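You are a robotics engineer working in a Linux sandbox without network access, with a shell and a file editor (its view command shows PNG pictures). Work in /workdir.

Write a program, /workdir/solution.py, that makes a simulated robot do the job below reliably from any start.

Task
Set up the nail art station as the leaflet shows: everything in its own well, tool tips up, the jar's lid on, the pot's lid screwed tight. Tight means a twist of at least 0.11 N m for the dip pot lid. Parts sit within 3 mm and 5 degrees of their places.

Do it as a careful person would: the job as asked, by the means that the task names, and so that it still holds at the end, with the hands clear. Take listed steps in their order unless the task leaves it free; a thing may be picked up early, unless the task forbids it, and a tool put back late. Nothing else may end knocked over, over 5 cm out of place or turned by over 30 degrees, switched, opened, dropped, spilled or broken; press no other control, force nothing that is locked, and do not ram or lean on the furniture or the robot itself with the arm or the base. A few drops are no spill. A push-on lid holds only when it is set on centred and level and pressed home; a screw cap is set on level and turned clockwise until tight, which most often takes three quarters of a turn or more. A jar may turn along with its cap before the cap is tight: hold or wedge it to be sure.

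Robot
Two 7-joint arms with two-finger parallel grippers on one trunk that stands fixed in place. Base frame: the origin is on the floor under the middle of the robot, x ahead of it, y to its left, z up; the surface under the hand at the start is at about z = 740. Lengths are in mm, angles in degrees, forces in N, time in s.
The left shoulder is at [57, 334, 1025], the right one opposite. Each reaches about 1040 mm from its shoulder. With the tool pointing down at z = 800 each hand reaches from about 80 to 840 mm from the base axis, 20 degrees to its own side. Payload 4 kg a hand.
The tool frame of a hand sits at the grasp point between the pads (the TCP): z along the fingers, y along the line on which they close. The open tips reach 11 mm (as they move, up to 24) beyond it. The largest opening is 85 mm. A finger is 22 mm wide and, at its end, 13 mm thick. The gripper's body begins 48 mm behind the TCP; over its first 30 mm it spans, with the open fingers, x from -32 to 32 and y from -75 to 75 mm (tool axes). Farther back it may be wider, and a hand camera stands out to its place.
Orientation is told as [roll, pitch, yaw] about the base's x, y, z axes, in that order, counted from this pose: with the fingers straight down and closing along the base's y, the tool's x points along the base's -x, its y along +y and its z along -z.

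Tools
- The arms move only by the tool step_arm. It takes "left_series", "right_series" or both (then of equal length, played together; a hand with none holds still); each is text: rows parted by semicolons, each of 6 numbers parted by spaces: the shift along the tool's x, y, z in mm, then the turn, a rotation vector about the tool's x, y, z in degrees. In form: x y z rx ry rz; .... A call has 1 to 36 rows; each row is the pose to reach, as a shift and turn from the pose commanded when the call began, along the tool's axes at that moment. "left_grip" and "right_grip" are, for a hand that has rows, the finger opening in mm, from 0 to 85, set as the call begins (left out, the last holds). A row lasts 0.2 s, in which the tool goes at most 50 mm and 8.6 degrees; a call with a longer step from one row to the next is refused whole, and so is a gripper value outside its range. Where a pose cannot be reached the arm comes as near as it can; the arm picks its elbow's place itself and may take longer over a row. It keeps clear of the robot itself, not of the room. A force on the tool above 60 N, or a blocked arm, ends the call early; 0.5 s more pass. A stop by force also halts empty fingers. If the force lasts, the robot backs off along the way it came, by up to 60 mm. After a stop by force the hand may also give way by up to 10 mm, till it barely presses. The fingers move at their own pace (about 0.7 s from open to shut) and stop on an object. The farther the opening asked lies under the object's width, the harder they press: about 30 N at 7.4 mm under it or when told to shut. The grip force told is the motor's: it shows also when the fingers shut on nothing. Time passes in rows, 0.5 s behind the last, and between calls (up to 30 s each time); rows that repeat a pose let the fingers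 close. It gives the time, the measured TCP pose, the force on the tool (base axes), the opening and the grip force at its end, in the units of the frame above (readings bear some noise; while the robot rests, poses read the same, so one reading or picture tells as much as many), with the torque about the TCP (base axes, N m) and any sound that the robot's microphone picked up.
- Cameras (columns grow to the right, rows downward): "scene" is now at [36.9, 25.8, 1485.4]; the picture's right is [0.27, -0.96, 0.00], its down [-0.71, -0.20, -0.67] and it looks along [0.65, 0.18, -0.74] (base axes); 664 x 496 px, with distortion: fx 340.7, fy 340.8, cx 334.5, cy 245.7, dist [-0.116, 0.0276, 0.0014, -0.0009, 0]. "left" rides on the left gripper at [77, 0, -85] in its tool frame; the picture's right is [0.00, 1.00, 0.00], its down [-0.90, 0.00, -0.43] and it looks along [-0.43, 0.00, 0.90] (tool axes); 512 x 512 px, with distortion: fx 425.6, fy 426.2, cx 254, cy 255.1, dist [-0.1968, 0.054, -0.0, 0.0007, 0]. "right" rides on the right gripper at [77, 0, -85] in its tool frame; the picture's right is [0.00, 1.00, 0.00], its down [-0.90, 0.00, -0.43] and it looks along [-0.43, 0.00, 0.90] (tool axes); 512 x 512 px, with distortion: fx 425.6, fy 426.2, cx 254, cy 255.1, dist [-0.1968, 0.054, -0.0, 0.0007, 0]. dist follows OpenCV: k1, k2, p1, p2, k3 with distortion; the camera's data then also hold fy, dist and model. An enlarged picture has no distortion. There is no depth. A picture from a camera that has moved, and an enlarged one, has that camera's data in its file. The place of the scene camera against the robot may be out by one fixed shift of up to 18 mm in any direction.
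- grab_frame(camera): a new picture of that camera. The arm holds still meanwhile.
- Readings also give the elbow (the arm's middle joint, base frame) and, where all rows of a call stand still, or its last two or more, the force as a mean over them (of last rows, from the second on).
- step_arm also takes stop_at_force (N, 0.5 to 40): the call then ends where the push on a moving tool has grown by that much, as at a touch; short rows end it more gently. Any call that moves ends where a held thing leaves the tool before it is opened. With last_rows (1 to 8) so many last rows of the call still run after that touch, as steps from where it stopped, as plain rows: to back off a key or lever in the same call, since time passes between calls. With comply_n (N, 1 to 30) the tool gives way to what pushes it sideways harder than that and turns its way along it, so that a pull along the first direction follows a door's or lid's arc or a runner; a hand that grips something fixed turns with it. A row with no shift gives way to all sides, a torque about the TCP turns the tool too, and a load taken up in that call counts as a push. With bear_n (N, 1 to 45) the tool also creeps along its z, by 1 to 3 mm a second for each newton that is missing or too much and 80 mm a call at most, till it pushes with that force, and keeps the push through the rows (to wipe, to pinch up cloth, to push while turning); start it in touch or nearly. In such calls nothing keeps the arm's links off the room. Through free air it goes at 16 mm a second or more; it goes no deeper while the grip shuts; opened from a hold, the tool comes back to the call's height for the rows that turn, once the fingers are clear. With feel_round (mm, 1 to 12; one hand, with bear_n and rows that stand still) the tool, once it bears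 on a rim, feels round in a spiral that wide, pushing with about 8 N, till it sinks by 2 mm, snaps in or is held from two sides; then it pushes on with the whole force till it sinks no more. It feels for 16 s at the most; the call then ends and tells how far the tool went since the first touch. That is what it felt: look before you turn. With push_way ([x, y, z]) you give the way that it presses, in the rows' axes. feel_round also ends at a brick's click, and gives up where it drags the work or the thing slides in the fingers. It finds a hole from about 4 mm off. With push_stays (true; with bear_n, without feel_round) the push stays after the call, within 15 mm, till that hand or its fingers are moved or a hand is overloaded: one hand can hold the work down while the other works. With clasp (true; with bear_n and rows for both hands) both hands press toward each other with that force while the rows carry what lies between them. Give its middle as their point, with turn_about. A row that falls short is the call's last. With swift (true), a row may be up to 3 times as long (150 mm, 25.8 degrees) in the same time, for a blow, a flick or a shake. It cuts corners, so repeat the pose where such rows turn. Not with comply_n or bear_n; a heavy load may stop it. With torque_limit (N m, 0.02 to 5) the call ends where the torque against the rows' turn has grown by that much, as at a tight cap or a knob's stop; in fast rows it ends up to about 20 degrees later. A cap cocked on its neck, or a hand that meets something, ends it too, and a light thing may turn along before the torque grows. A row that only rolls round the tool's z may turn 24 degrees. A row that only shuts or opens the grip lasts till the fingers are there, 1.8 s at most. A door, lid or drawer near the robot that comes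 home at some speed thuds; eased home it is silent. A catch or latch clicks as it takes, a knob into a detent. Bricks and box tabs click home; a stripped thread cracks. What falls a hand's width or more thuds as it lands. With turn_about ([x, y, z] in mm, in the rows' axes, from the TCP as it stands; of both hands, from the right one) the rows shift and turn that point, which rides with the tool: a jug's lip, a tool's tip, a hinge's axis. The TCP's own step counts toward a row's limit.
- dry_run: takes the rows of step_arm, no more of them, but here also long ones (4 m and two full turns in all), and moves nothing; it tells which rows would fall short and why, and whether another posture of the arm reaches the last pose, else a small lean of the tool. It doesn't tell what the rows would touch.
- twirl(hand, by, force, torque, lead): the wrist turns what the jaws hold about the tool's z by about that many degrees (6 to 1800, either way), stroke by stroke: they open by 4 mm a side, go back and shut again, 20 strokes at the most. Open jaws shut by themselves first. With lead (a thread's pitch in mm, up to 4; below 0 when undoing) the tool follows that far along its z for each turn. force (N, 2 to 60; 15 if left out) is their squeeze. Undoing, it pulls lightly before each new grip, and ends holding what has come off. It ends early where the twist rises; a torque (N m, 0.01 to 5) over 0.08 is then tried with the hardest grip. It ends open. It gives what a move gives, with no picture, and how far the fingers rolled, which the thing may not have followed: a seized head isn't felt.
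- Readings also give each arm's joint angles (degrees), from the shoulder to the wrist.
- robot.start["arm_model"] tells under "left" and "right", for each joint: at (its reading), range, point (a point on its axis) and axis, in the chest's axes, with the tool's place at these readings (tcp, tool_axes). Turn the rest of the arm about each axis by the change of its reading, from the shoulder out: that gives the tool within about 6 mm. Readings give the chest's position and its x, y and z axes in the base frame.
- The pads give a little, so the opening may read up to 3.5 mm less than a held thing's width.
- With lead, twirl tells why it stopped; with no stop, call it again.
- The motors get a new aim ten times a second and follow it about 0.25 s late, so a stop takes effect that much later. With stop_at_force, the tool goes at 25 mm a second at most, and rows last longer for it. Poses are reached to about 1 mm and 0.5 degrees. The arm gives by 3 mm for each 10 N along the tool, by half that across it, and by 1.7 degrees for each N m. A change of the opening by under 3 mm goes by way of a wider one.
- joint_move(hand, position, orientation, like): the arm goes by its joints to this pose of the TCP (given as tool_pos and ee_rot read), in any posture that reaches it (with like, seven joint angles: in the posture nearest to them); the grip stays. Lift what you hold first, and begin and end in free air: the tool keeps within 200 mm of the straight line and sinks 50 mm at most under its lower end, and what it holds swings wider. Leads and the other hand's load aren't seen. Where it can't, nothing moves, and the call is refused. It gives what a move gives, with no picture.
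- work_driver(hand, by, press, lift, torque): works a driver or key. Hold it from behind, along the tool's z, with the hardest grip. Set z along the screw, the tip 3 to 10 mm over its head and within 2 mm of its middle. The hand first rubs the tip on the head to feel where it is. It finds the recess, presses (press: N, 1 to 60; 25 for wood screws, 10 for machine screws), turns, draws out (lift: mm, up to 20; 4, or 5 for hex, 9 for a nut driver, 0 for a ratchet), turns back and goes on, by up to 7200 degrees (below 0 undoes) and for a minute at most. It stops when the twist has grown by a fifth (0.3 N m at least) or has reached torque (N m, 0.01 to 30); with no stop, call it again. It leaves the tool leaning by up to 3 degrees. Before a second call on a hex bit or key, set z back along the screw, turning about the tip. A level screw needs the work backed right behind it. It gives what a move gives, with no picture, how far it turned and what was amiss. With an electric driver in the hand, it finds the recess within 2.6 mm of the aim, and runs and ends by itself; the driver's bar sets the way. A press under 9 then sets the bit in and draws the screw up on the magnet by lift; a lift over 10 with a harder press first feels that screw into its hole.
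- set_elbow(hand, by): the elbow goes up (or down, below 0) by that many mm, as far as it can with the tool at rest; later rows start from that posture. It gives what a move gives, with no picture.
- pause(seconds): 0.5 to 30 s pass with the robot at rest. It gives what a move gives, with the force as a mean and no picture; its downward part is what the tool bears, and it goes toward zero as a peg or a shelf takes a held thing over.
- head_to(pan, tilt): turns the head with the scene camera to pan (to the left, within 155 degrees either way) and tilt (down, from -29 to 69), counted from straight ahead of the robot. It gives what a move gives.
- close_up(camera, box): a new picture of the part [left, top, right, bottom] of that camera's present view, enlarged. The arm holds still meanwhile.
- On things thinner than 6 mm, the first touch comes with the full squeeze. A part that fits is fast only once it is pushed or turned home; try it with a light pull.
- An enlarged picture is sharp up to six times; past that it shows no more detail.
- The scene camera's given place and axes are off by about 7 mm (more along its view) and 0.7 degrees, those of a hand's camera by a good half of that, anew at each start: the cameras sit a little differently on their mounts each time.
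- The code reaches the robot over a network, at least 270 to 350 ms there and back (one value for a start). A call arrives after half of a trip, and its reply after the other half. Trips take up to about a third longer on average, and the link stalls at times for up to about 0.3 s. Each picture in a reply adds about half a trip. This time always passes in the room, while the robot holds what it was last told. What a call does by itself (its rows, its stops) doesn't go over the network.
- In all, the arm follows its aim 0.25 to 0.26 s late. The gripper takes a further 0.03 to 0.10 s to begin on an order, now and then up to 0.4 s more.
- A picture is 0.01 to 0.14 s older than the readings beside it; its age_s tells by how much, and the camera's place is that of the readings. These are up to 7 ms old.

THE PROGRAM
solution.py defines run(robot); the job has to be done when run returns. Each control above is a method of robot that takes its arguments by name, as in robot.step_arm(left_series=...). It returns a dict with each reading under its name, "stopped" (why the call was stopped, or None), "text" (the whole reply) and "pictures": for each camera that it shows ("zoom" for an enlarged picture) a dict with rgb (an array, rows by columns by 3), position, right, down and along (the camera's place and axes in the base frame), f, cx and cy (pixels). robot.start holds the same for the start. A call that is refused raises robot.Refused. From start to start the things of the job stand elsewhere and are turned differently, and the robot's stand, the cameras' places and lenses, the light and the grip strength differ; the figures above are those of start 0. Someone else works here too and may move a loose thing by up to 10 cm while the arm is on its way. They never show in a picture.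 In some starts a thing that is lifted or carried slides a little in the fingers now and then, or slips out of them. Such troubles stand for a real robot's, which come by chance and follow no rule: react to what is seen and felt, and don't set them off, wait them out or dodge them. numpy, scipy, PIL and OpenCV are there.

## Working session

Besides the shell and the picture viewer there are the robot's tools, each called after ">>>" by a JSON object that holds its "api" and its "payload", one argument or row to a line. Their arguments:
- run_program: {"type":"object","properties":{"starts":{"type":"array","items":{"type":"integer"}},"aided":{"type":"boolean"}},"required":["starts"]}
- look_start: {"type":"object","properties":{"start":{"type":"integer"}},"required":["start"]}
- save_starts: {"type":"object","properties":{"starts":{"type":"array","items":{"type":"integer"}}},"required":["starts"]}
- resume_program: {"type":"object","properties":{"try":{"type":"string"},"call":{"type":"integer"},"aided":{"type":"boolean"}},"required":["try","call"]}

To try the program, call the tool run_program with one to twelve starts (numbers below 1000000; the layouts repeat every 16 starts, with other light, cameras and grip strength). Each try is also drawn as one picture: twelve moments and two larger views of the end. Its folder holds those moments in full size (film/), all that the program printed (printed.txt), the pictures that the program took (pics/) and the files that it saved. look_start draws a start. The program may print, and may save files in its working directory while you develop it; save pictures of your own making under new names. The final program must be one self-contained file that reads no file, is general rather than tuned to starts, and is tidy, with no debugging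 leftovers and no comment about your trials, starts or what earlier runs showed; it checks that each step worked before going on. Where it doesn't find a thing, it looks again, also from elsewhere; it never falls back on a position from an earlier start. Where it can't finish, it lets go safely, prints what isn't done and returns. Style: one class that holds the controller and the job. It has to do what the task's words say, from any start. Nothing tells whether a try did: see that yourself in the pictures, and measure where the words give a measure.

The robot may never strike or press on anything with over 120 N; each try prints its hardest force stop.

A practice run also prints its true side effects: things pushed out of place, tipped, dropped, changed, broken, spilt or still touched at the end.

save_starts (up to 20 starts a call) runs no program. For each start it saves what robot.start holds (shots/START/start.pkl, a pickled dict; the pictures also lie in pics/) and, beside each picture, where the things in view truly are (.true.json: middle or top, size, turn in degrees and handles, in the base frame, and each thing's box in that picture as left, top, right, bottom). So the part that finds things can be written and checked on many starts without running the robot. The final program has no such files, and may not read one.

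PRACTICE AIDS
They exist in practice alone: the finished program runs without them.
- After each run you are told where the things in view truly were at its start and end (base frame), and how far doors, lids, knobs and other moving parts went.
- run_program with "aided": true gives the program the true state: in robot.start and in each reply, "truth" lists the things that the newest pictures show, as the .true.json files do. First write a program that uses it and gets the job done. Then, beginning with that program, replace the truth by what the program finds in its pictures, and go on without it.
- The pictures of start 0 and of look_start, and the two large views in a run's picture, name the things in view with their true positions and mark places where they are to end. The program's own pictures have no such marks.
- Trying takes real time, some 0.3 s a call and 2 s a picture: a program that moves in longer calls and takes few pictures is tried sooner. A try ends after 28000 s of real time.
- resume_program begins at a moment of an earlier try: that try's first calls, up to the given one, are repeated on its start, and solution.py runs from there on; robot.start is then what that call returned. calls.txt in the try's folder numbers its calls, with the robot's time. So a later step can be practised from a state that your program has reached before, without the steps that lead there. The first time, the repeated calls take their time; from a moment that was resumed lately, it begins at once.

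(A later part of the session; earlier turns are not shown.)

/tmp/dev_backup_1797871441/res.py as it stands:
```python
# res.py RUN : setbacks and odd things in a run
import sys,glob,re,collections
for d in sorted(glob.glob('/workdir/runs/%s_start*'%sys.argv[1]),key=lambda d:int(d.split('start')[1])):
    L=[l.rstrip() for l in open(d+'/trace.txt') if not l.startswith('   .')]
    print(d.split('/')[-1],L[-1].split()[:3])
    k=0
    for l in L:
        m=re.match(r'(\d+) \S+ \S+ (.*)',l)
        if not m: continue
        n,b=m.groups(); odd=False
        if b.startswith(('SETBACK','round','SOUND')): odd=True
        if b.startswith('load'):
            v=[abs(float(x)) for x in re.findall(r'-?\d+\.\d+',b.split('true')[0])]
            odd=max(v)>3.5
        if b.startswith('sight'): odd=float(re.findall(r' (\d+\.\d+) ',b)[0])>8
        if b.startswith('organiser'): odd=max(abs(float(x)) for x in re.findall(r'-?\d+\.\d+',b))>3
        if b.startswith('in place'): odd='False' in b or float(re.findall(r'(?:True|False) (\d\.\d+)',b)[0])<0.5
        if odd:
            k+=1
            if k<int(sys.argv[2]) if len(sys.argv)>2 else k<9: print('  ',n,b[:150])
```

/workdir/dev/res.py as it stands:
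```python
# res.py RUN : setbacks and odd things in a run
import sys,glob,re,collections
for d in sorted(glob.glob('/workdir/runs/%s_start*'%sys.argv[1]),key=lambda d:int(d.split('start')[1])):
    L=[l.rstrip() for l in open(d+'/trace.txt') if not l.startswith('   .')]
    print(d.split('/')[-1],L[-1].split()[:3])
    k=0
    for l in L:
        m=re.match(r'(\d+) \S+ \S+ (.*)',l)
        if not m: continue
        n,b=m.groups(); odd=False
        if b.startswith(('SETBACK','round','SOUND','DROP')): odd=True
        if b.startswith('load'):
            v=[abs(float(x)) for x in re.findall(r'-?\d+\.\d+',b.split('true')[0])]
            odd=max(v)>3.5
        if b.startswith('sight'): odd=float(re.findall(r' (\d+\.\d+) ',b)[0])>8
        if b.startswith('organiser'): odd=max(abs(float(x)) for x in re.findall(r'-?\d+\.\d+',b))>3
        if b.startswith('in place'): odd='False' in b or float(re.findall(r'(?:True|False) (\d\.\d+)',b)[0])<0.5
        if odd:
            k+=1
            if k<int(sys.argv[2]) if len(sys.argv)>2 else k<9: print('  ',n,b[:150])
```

```bash
cd /workdir/dev; python res.py 018 2>&1 | head -120; grep -n -i ivory ../runs/018_start79/trace.txt | head -60
```

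```text
018_start64 ['430', 't993', 'r1675']
018_start65 ['365', 't912', 'r1590']
   34 SETBACK jar it is not where it was @sight<sight<pick<put_away
   42 round jar [346.5, 448.1] True [429.5, 413.2, 740.2]@0.0 err[-0.5, 0.2, 0.2] true@-172.0/0
   52 load jar [-0.7, -0.1, 6.7] [0.3, 0.8, 0.2] err[-1.6, 0.6, -4.7] true@149.0/0
   234 SETBACK amber it slipped out of the fingers @play<travel<reach_out<line_up<insert<put_away
   240 round amber [433.9, -67.0] True [438.1, -120.4, 741.2]@0.0 err[0.1, 0.6, 1.2] true@-68.0/0
018_start66 ['328', 't778', 'r1426']
018_start67 ['397', 't929', 'r1598']
   54 sight pot 55.24 [537.5, -33.3, 740.0]@129.8 err[-1.5, -0.3, -0.0] true@130.0/0
   54 SETBACK pot it was moved @pick<put_away
018_start68 ['372', 't910', 'r1638']
   265 round flat brush [504.2, 384.5] True [429.8, 425.7, 757.9]@16.7/90.0 err[0.5, 0.5, -0.1] true@-73.0/90
018_start70 ['317', 't766', 'r1384']
018_start72 ['373', 't887', 'r1512']
018_start74 ['380', 't929', 'r1622']
   39 SETBACK jar it slipped out of the fingers @play<travel<reach_out<line_up<insert<put_away
   47 round jar [633.3, 336.8] True [652.1, 389.3, 740.6]@0.0 err[0.1, 0.3, 0.6] true@-124.0/0
018_start75 ['391', 't862', 'r1499']
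018_start77 ['343', 't809', 'r1468']
   271 sight striping brush 99.52 [518.9, 157.7, 757.9]@-3.9/90.0 err[-0.2, -0.1, -0.1] true@-94.0/90
018_start78 ['406', 't977', 'r1689']
   49 sight pot 70.80 [814.3, 139.7, 740.0]@149.7 err[-0.7, -0.3, -0.0] true@150.0/0
   49 SETBACK pot it was moved @pick<put_away
018_start79 ['444', 't1060', 'r1768']
   291 sight marbling tool 99.16 [405.5, 257.4, 758.0]@-8.2/90.0 err[-0.2, -0.1, 0.0] true@-98.0/90
28:27 t73 r368 find ivory 0.73 0.90 [528.4, -218.5, 740.0]@10.2 err[-0.6, -0.5, -0.0] true@102.0/0
234:184 t483 r1023 choose ivory right [-168.0, 0.0, 0.0] cost=4.96 lean=0 back=0.00 more=20 direct=True
236:186 t488 r1029 sight ivory 0.55 [528.3, -218.3, 740.0]@13.1 err[-0.7, -0.3, -0.0] true@102.0/0
237:186 t488 r1030 choose ivory right [-166.9, 0.0, 0.0] cost=1.98 lean=0 back=0.00 more=20 direct=True
240:189 t492 r1034 sight ivory 0.40 [528.7, -218.5, 740.0]@13.3 err[-0.3, -0.5, -0.0] true@102.0/0
243:192 t498 r1040 closed ivory 20.80 err[-0.8, -0.6, -0.0] true@102.0/0
245:194 t505 r1053 load ivory [0.4, 0.1, 0.6] [0.1, 1.0, 0.1] err[0.9, -0.5, -0.7] true@175.0/0
253:200 t517 r1066 lower ivory 0.12 [0.0, -0.3]
257:203 t520 r1071 in place ivory True 0.94 [0.2, -0.4] -2.87 err[0.2, -0.3, -0.3] true@176.0/0
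258:203 t520 r1072 choose ivory right [-96.8, 0.0, 0.0] cost=3.16 lean=0 back=0.00 more=20 direct=True
260:205 t523 r1075 sight ivory 0.42 [471.4, 65.3, 755.7]@83.8 err[0.4, -0.7, -0.3] true@176.0/0
261:205 t523 r1076 choose ivory right [-96.2, 0.0, 0.0] cost=3.10 lean=0 back=0.00 more=20 direct=True
264:208 t527 r1080 sight ivory 0.45 [471.4, 64.9, 755.7]@84.1 err[0.4, -1.1, -0.3] true@176.0/0
267:211 t533 r1087 closed ivory 20.80 err[-0.2, -1.0, -0.3] true@176.0/0
272:215 t537 r1095 in place ivory True 0.90 [0.0, -0.4] -1.25 err[0.8, -1.6, 0.3] true@177.0/0
406:324 t777 r1421 in place ivory True 0.87 [-0.2, 0.2] 2.72 err[0.2, -0.3, 0.6] true@177.0/0
411:324 t777 r1425 choose ivory right [-91.2, 0.0, 0.0] cost=7.57 lean=0 back=0.00 more=20 direct=True
413:326 t793 r1437 sight ivory 0.37 [471.4, 66.4, 756.6]@85.5 err[0.4, -0.6, 0.6] true@177.0/0
414:326 t793 r1439 choose ivory right [-94.5, 0.0, 0.0] cost=3.27 lean=0 back=0.00 more=20 direct=True
417:329 t798 r1444 sight ivory 0.75 [472.2, 66.5, 756.6]@85.0 err[1.2, -0.5, 0.6] true@177.0/0
420:332 t803 r1450 closed ivory 20.70 err[-0.2, -1.1, 0.6] true@177.0/1
425:336 t807 r1458 in place ivory True 0.91 [-0.1, -0.3] -0.87 err[0.4, -1.2, -0.3] true@178.0/0
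435:344 t829 r1486 in place ivory True 0.87 [-0.1, 0.2] 4.78 err[0.4, -0.7, 0.1] true@178.0/0
440:344 t829 r1489 choose ivory right [-89.2, 0.0, 0.0] cost=5.35 lean=0 back=0.00 more=20 direct=True
442:346 t842 r1498 sight ivory 0.05 [471.4, 66.3, 756.1]@85.7 err[0.4, -0.7, 0.1] true@178.0/0
443:346 t842 r1498 choose ivory right [-94.3, 0.0, 0.0] cost=3.33 lean=0 back=0.00 more=20 direct=True
446:349 t846 r1503 sight ivory 0.12 [471.3, 66.3, 756.1]@85.3 err[0.3, -0.7, 0.1] true@178.0/0
449:352 t851 r1509 closed ivory 20.70 err[-0.1, -1.4, 0.1] true@178.0/0
454:356 t856 r1515 in place ivory True 0.90 [0.0, -0.5] -1.79 err[0.5, -0.4, -0.3] true@177.0/0
464:364 t877 r1542 in place ivory True 0.83 [-0.1, 0.1] 3.31 err[0.4, 0.2, 0.1] true@177.0/0
469:364 t877 r1545 choose ivory right [-90.6, 0.0, 0.0] cost=5.29 lean=0 back=0.00 more=20 direct=True
471:366 t889 r1554 sight ivory 0.70 [471.4, 65.5, 756.1]@85.2 err[0.4, -0.5, 0.1] true@177.0/0
472:366 t889 r1555 choose ivory right [-94.8, 0.0, 0.0] cost=3.28 lean=0 back=0.00 more=20 direct=True
475:369 t893 r1559 sight ivory 0.45 [471.4, 66.0, 756.1]@85.0 err[0.4, -0.0, 0.1] true@177.0/0
478:372 t899 r1565 closed ivory 20.90 err[0.5, -0.2, 0.1] true@177.0/0
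483:376 t903 r1573 in place ivory True 0.90 [0.1, -0.4] -0.43 err[0.7, -1.3, 0.1] true@178.0/0
493:384 t920 r1595 in place ivory True 0.86 [-0.1, 0.2] 3.63 err[0.5, -0.7, 0.5] true@178.0/0
498:384 t920 r1598 choose ivory right [-90.3, 0.0, 0.0] cost=7.65 lean=0 back=0.00 more=20 direct=True
500:386 t934 r1606 sight ivory 0.31 [471.8, 66.5, 756.5]@85.9 err[0.8, -0.5, 0.5] true@178.0/0
501:386 t934 r1607 choose ivory right [-94.1, 0.0, 0.0] cost=3.30 lean=0 back=0.00 more=20 direct=True
504:389 t938 r1612 sight ivory 0.26 [471.7, 66.3, 756.5]@85.4 err[0.7, -0.7, 0.5] true@178.0/0
507:392 t944 r1618 closed ivory 21.10 err[0.2, -1.3, 0.5] true@178.0/0
512:396 t948 r1625 in place ivory True 0.91 [0.2, -0.3] 0.04 err[-0.7, -1.4, -0.2] true@178.0/0
522:404 t965 r1650 in place ivory True 0.89 [-0.0, 0.2] 2.74 err[-1.0, -0.8, 0.1] true@178.0/0
527:404 t965 r1653 choose ivory right [-91.2, 0.0, 0.0] cost=7.57 lean=0 back=0.00 more=20 direct=True
529:406 t980 r1665 sight ivory 0.94 [472.0, 66.2, 756.1]@86.0 err[-0.0, -0.8, 0.1] true@178.0/0
530:406 t980 r1665 choose ivory right [-94.0, 0.0, 0.0] cost=3.28 lean=0 back=0.00 more=20 direct=True
533:409 t984 r1670 sight ivory 0.48 [471.5, 66.2, 756.1]@85.8 err[-0.5, -0.8, 0.1] true@178.0/0
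536:412 t990 r1676 closed ivory 20.60 err[0.1, -1.1, 0.1] true@178.0/0
541:416 t994 r1683 in place ivory True 0.91 [0.1, -0.4] -1.41 err[0.4, -1.8, -0.4] true@177.0/0
551:424 t1011 r1706 in place ivory True 0.87 [-0.1, 0.1] 2.67 err[0.2, -1.3, 0.0] true@177.0/0
556:424 t1011 r1709 choose ivory right [-91.3, 0.0, 0.0] cost=7.58 lean=0 back=0.00 more=20 direct=True
558:426 t1025 r1719 sight ivory 0.66 [471.8, 66.0, 756.0]@85.3 err[0.8, -1.0, 0.0] true@177.0/0
559:426 t1025 r1720 choose ivory right [-94.7, 0.0, 0.0] cost=3.26 lean=0 back=0.00 more=20 direct=True
562:429 t1029 r1725 sight ivory 0.17 [471.6, 65.9, 756.0]@84.8 err[0.6, -1.1, 0.0] true@177.0/0
565:432 t1035 r1731 closed ivory 20.90 err[-0.6, -1.4, 0.0] true@177.0/1
570:436 t1039 r1738 in place ivory True 0.91 [0.3, -0.4] -0.88 err[-0.6, -1.3, -1.0] true@178.0/0
580:444 t1060 r1765 in place ivory True 0.87 [0.1, 0.3] 4.71 err[-0.8, -0.6, -0.6] true@178.0/0
```

```bash
cd /workdir/dev; cat -n p1_model.py p2_parts.py p4_hand.py
```

```text
     1	"""Sets up the nail art station as its leaflet shows.
     2	
     3	Lengths are in mm and angles in degrees.  A pose is a 4 x 4 matrix; a part's own frame has its
     4	origin in the middle of its underside and z along its axis.
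     5	"""
     6	from contextlib import suppress
     7	from functools import lru_cache
     8	from itertools import islice, product
     9	from types import SimpleNamespace
    10	
    11	import cv2
    12	import numpy as np
    13	from scipy.ndimage import maximum_filter1d
    14	from scipy.spatial import ConvexHull, cKDTree
    15	from scipy.spatial.transform import Rotation
    16	
    17	# ---------------------------------------------------------------------------------- geometry
    18	
    19	UP = np.array([0.0, 0.0, 1.0])
    20	inv = np.linalg.inv
    21	norm = np.linalg.norm
    22	
    23	
    24	def shift(x=0.0, y=0.0, z=0.0):
    25	    pose = np.eye(4)
    26	    pose[:3, 3] = x, y, z
    27	    return pose
    28	
    29	
    30	def turn(x=0.0, y=0.0, z=0.0):
    31	    """The turn by a rotation vector."""
    32	    pose = np.eye(4)
    33	    pose[:3, :3] = Rotation.from_rotvec([x, y, z], degrees=True).as_matrix()
    34	    return pose
    35	
    36	
    37	def step(vector):
    38	    """The pose for a shift and a rotation vector."""
    39	    return shift(*vector[:3]) @ turn(*vector[3:])
    40	
    41	
    42	def vector_of(pose):
    43	    return np.r_[pose[:3, 3], Rotation.from_matrix(pose[:3, :3]).as_rotvec(degrees=True)]
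    44	
    45	
    46	def apply(pose, points):
    47	    return np.asarray(points, float) @ pose[:3, :3].T + pose[:3, 3]
    48	
    49	
    50	def wrap(angle, period=360.0):
    51	    return (angle + period / 2) % period - period / 2
    52	
    53	
    54	def bearing(way):
    55	    return np.degrees(np.arctan2(way[1], way[0]))
    56	
    57	
    58	def angle_between(a, b):
    59	    return np.degrees(np.arctan2(norm(np.cross(a, b)), np.dot(a, b)))
    60	
    61	
    62	def tilt_of(pose):
    63	    return angle_between(pose[:3, 2], UP)
    64	
    65	
    66	def levelled(pose):
    67	    """The nearest pose that is upright, upside down or on its side."""
    68	    axis = pose[:3, 2]
    69	    wanted = axis * ([0, 0, 1] if abs(axis[2]) > 0.7 else [1, 1, 0])
    70	    return pose @ turn(*np.degrees(np.cross(axis, wanted / norm(wanted)) @ pose[:3, :3]))
    71	
    72	
    73	def ramp(value, zero, one):
    74	    return np.clip((value - zero) / (one - zero), 0.0, 1.0)
    75	
    76	
    77	def grid(reach, pitch):
    78	    """Level offsets within a circle."""
    79	    line = np.arange(-(reach // pitch), reach // pitch + 1) * pitch
    80	    spots = np.stack(np.meshgrid(line, line, [0.0]), -1).reshape(-1, 3)
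    81	    return spots[norm(spots, axis=1) <= reach + 1e-6]
    82	
    83	
    84	# ------------------------------------------------------------------------------------ shapes
    85	
    86	
    87	def ring(z, size, power=2.0, centre=(0.0, 0.0)):
    88	    """A level circle; with a higher power, a square with rounded corners."""
    89	    angle = np.linspace(0, 2 * np.pi, 40, endpoint=False)
    90	    cos, sin = np.cos(angle), np.sin(angle)
    91	    radius = size / (abs(cos) ** power + abs(sin) ** power) ** (1 / power)
    92	    return np.c_[centre[0] + radius * cos, centre[1] + radius * sin, 0 * angle + z]
    93	
    94	
    95	def rectangle(z, half_x, half_y, centre=(0.0, 0.0)):
    96	    signs = np.array([[1, 1], [-1, 1], [-1, -1], [1, -1]])
    97	    return np.c_[signs * [half_x, half_y] + centre, [z] * 4]
    98	
    99	
   100	def solid(colour, *loops):
   101	    """The convex body round these loops of points."""
   102	    corners = np.vstack(loops).astype(float)
   103	    hull = ConvexHull(corners)
   104	    middle = (corners.min(0) + corners.max(0)) / 2
   105	    return SimpleNamespace(colour=colour, corners=corners, faces=corners[hull.simplices], middle=middle,
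   106	                           planes=np.unique(hull.equations.round(4), axis=0),
   107	                           reach=norm(corners - middle, axis=1).max())
   108	
   109	
   110	def lathe(colour, *profile):
   111	    return solid(colour, *(ring(*section) for section in profile))
   112	
   113	
   114	def skin(body):
   115	    """Points spread over a body's surface."""
   116	    pitch = np.clip(body.reach / 8, 6, 12)
   117	    count = int(2 * body.reach / pitch) + 1
   118	    shares = np.array([(a, b, count - a - b) for a in range(count + 1) for b in range(count + 1 - a)])
   119	    points = np.vstack([body.corners, *(shares / count @ body.faces)])
   120	    return points[np.unique(np.round(points / pitch), axis=0, return_index=True)[1]]
   121	
   122	
   123	def part(solids, rims=(), square=False, mouth=None, **facts):
   124	    """A part: its convex bodies, the one of its telling colour first, and its sharp edges.
   125	
   126	    The mouth is one more edge, the inner one of a hollow end.
   127	    """
   128	    corners = np.vstack([body.corners for body in solids])
   129	    rims = rims if mouth is None else [*rims, mouth]
   130	    return SimpleNamespace(solids=solids, rims=rims, corners=corners, height=corners[:, 2].max(),
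   131	                           radius=norm(corners[:, :2], axis=1).max(), square=square, mouth=mouth,
   132	                           skin=np.vstack([skin(body) for body in solids]), **facts)
   133	
   134	
   135	def gap(bodies, pose, points):
   136	    """The least distance, or somewhat less, from these points to the bodies at this pose."""
   137	    local, least = apply(inv(pose), points), 50.0
   138	    for body in bodies:
   139	        near = local[(abs(local - body.middle) < body.reach + least).all(1)]
   140	        if len(near):
   141	            least = min(least, (near @ body.planes[:, :3].T + body.planes[:, 3]).max(1).min())
   142	    return least
   143	
   144	
   145	# ------------------------------------------------------------------------------- the station
   146	
   147	DESK = 740.0        # the desk's height until it has been measured
   148	WORK_AREA = (230, 920, -540, 680)
   149	TOP = 34.0          # the organiser's height
   150	WELLS = {           # middle, half size and depth of each well in the organiser's frame
   151	    "jar": (-32.3, 40.4, 27.2, 20), "pot": (-110.0, 40.4, 26.3, 22),
   152	    "saucer": (107.3, -39.8, 29.2, 7), "cocoa": (39.6, -41.6, 16.2, 18),
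   153	    "jade": (-12.4, -41.5, 16.3, 18), "ivory": (-64.4, -41.5, 16.3, 18),
   154	    "amber": (-118.0, -41.5, 18.7, 18), "flat brush": (119.6, 45.2, 4.9, 27.5),
   155	    "striping brush": (79.6, 45.2, 4.9, 27.5), "marbling tool": (39.6, 45.2, 4.9, 27.5),
   156	}
   157	ORGANISER = part(
   158	    [solid("wood", rectangle(0, 150, 80), rectangle(TOP, 150, 80))],
   159	    [rectangle(TOP, size, size, (x, y)) if name in ("pot", "jade", "ivory") else ring(TOP, size, 2, (x, y))
   160	     for name, (x, y, size, _) in WELLS.items()], square=True)
   161	LEAFLET = part([solid("paper", rectangle(0, 210, 1.5), rectangle(265, 210, 1.5, (0, 135)))], square=True)
   162	REST = part([solid(None, rectangle(0, 36, 56), rectangle(18, 36, 56))])
   163	
   164	
   165	def sunk(organiser, points):
   166	    """How deep the deepest of these points lies in the desk or the organiser, with some leeway at edges."""
   167	    x, y, z = np.moveaxis(apply(inv(organiser), points), -1, 0)
   168	    surface = TOP * ((abs(x) < 147) & (abs(y) < 77))
   169	    for a, b, size, depth in WELLS.values():
   170	        surface = surface - depth * (np.maximum(abs(x - a), abs(y - b)) < size + 3)
   171	    return (surface - z).max(-1)
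   172	
   173	
   174	def bottle(colour, cap, size, power):
   175	    body = lathe(colour, (4, size, power), (27.5, size, power), (33, size - 1.4, power), (36.4, 11.5))
   176	    return part([body, lathe(cap, (36.4, 10.85), (73, 9.7), (76, 9))], [ring(76, 9)], square=power > 2,
   177	                tips=43, width=21, period=90 if power > 2 else None, holds=((17, 2 * size), (50, 21), (66, 20)))
   178	
   179	
   180	def tool(colour, length, period=None):
   181	    head = [lathe("steel", (100, 3.9), (105, 3.8), (118, 2.3)), lathe(None, (118, 1.5), (length, 1))]
   182	    return part([lathe(colour, (0, 2.8), (2, 3.9), (100, 3.9)), *head],
   183	                tips=77, width=8, period=period, holds=((48, 8), (12, 8), (30, 8), (66, 8), (88, 8)))
   184	
   185	
   186	# tips: how far above its underside a part is gripped, and width: how wide it is there.
   187	# holds: such heights and widths for a grip from the side or from below; the first is its waist.
   188	# period: the turn after which it looks the same in the leaflet (None: any turn).
   189	PARTS = {
   190	    "jar": part([lathe("purple", (0, 25.3), (1.2, 26), (58, 26))], [ring(58, 26)], mouth=ring(58, 23.1),
   191	                tips=34, width=52, period=None, holds=((14, 52), (29, 52), (44, 52))),
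   192	    "pot": part([lathe("teal", (0, 24.1, 5), (1.6, 25, 5), (50.5, 25, 5), (54.4, 22.4, 5)),
   193	                 lathe("teal", (54.4, 19.4), (64, 19.4))], [ring(64, 19.4), ring(63.5, 17.5)],
   194	                square=True, tips=32, width=50, period=180, holds=((14, 50), (28, 50), (42, 50))),
   195	    "jar lid": part([lathe("beech", (7.4, 27), (12.7, 27)), lathe("beech", (12.7, 6.7), (28.5, 8), (30, 5.7)),
   196	                     lathe(None, (0, 22), (7.4, 22.8))],
   197	                    [ring(12.7, 27)], tips=16.5, width=16, period=None, holds=((10, 54), (22, 16))),
   198	    "pot lid": part([lathe("pink", (0, 23.8), (12.3, 23.8), (14, 22.7))], [ring(14, 22.7)],
   199	                    mouth=ring(0, 21), tips=3.5, width=47, period=None, holds=((6, 47),)),
   200	    "saucer": part([lathe("cream", (2, 28.3), (18, 28.3))], [ring(18, 28.3)], mouth=ring(18, 24.9),
   201	                   tips=11, width=56, period=360, holds=((9, 56),)),
   202	    "cocoa": bottle("brown", "white", 15, 2),
   203	    "jade": bottle("green", "white", 15, 4.1),
   204	    "ivory": bottle("cream", "black", 15, 4.1),
   205	    "amber": bottle("orange", "black", 17.5, 2),
   206	    "flat brush": tool("yellow", 131, 180),
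   207	    "striping brush": tool("blue", 140),
   208	    "marbling tool": tool("red", 134),
   209	}
   210	LABELS = [np.array([(-15, y, 26), (15, y, 26), (15, y, 48.5), (-15, y, 48.5)]) for y in (-25, 25)]
   211	CLOSED_POT = part([PARTS["pot"].solids[0], lathe("pink", (55, 23.8), (67.3, 23.8), (69, 22.7))],
   212	                  [ring(69, 22.7), *LABELS], square=True, tips=32, width=50, period=180, holds=((14, 50),))
   213	TOOLS = ("flat brush", "striping brush", "marbling tool")
   214	LIDS = {"jar lid": ("jar", 51.0), "pot lid": ("pot", 55.0)}     # what each closes, and at which height
   215	
   216	# ---------------------------------------------------------------------------- hands and arms
   217	
   218	SIDES = {"left": 1, "right": -1}
   219	OTHER = {"left": "right", "right": "left"}
   220	DOWN = np.diag([-1.0, 1.0, -1.0, 1.0])
   221	MOUNT = shift(77, 0, -85) @ turn(y=-25.5) @ turn(z=90)      # a hand camera's pose by the drawing
   222	UPPER_ARM, FOREARM, WRIST = 421.0, 314.0, 310.0
   223	STEEP = 60      # the most that a hand leans when it sets a part down upright
   224	
   225	
   226	def hand_pose(point, yaw, lean=0.0):
   227	    """Fingers down, or leaning so that they point away from the camera's side."""
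   228	    return shift(*point) @ turn(z=yaw) @ turn(y=-lean) @ DOWN
   229	
   230	
   231	def fingertip(width):
   232	    """How far the fingertips reach beyond the grasp point at this opening."""
   233	    return np.sqrt(57.5 ** 2 - (width / 2 - 5.5) ** 2) - 33
   234	
   235	
   236	@lru_cache(maxsize=None)
   237	def grasp_on(name, yaw, lean=0, hold=None):
   238	    """A hand's pose in a part's frame: on its upper end, or across it at a hold (a height and its width)."""
   239	    model, slant = PARTS[name], np.radians(abs(lean))
   240	    if hold:
   241	        return hand_pose([0, 0, hold[0]], yaw, lean) @ shift(z=8 - fingertip(hold[1]))
   242	    height = max(model.tips + 8, 2.5 + 8 * np.cos(slant) + 11 * np.sin(slant))
   243	    return hand_pose([0, 0, height], yaw, lean) @ shift(z=8 - fingertip(model.width))
   244	
   245	
   246	@lru_cache
   247	def hand_solids(width):
   248	    """The hand's bodies at this opening; the four of the fingers come first."""
   249	    tip, half = fingertip(width), width / 2
   250	    pad = (11, [(half, tip), (half + 9, tip), (half + 14, tip - 12), (half + 14, tip - 38), (half, tip - 38)])
   251	    links = (19, [(half + 1, tip - 40), (half + 17, tip - 28), (half + 32, tip - 50), (66, -72), (8, -80)])
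   252	    fingers = [solid(None, [(x, side * y, z) for x in (-depth, depth) for y, z in profile])
   253	               for depth, profile in (pad, links) for side in (-1, 1)]
   254	    return [*fingers, solid(None, rectangle(-48, 32, 45), rectangle(-78, 38, 68), rectangle(-100, 40, 68)),
   255	            solid(None, rectangle(-68, 32, 48, (64, 0)), rectangle(-130, 36, 48, (68, 0))),
   256	            solid(None, ring(-100, 50)[::5], ring(-WRIST - 45, 50)[::5])]
   257	
   258	
   259	def posture(shoulder, pose):
   260	    """For an arm with its elbow up: how far it is stretched, and its wrist's bend and roll.
   261	
   262	    The roll runs from 0 to 360 between the last joint's stops.
   263	    """
   264	    span = apply(pose, [0, 0, -WRIST]) - shoulder
   265	    stretch = norm(span)
   266	    along = span / stretch
   267	    rising = UP - along * along[2]
   268	    near = (UPPER_ARM ** 2 - FOREARM ** 2 + stretch ** 2) / (2 * stretch)
   269	    forearm = span - near * along - np.sqrt(max(UPPER_ARM ** 2 - near ** 2, 0)) * rising / norm(rising)
   270	    pivot = np.cross(forearm, pose[:3, 2]) @ pose[:3, :3]
   271	    return stretch, angle_between(forearm, pose[:3, 2]), np.degrees(np.arctan2(-pivot[0], pivot[1])) % 360
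   272	
   273	
   274	def strain(shoulder, pose):
   275	    """How awkward a pose is for an arm: infinite where it is out of reach."""
   276	    stretch, bend, roll = posture(shoulder, pose)
   277	    from_trunk = norm(apply(pose, [0, 0, -WRIST])[:2])
   278	    if not (280 < stretch < 715 and 12 < bend < 108 and 25 < roll < 335 and from_trunk > 250):
   279	        return np.inf
   280	    return (8 * ((roll - 180) / 120) ** 2 + max(stretch - 680, 0) / 4 + max(330 - stretch, 0) / 4
   281	            + max(25 - bend, 0))
   282	
   283	
   284	def drawn_in(shoulder, pose):
   285	    """A pose with the fingers down that is near this one, and no harder to reach."""
   286	    spot = min(apply(pose, [[0, 0, 0], [0, 0, -WRIST]]), key=lambda spot: norm((spot - shoulder)[:2]))
   287	    return hand_pose([*spot[:2], pose[2, 3]], attitude_of(pose)[0])
   288	
   289	
   290	def attitude_of(pose):
   291	    """A hand's yaw, pitch and roll, counted from fingers down."""
   292	    return Rotation.from_matrix((pose @ DOWN)[:3, :3]).as_euler("ZYX", degrees=True)
   293	
   294	
   295	def between(start, end, count, extra=0.0):
   296	    """So many poses on the way from start to end, with an extra turn about the vertical."""
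   297	    first = attitude_of(start)
   298	    change = wrap(attitude_of(end) - first) + [extra, 0, 0]
   299	    poses = []
   300	    for share in np.arange(1, count + 1) / count:
   301	        pose = shift(*(start[:3, 3] + share * (end[:3, 3] - start[:3, 3])))
   302	        pose[:3, :3] = Rotation.from_euler("ZYX", first + share * change, degrees=True).as_matrix()
   303	        poses.append(pose @ DOWN)
   304	    return poses
   305	
   306	
   307	def line(start, end, pace=40.0, extra=0.0):
   308	    """The rows from start to end, none longer than pace."""
   309	    swing = norm(wrap(attitude_of(end) - attitude_of(start)) + [extra, 0, 0])
   310	    count = max(norm(end[:3, 3] - start[:3, 3]) / pace, swing / 7.5, 1)
   311	    return between(start, end, int(np.ceil(count - 1e-6)), extra)
   312	
   313	
```

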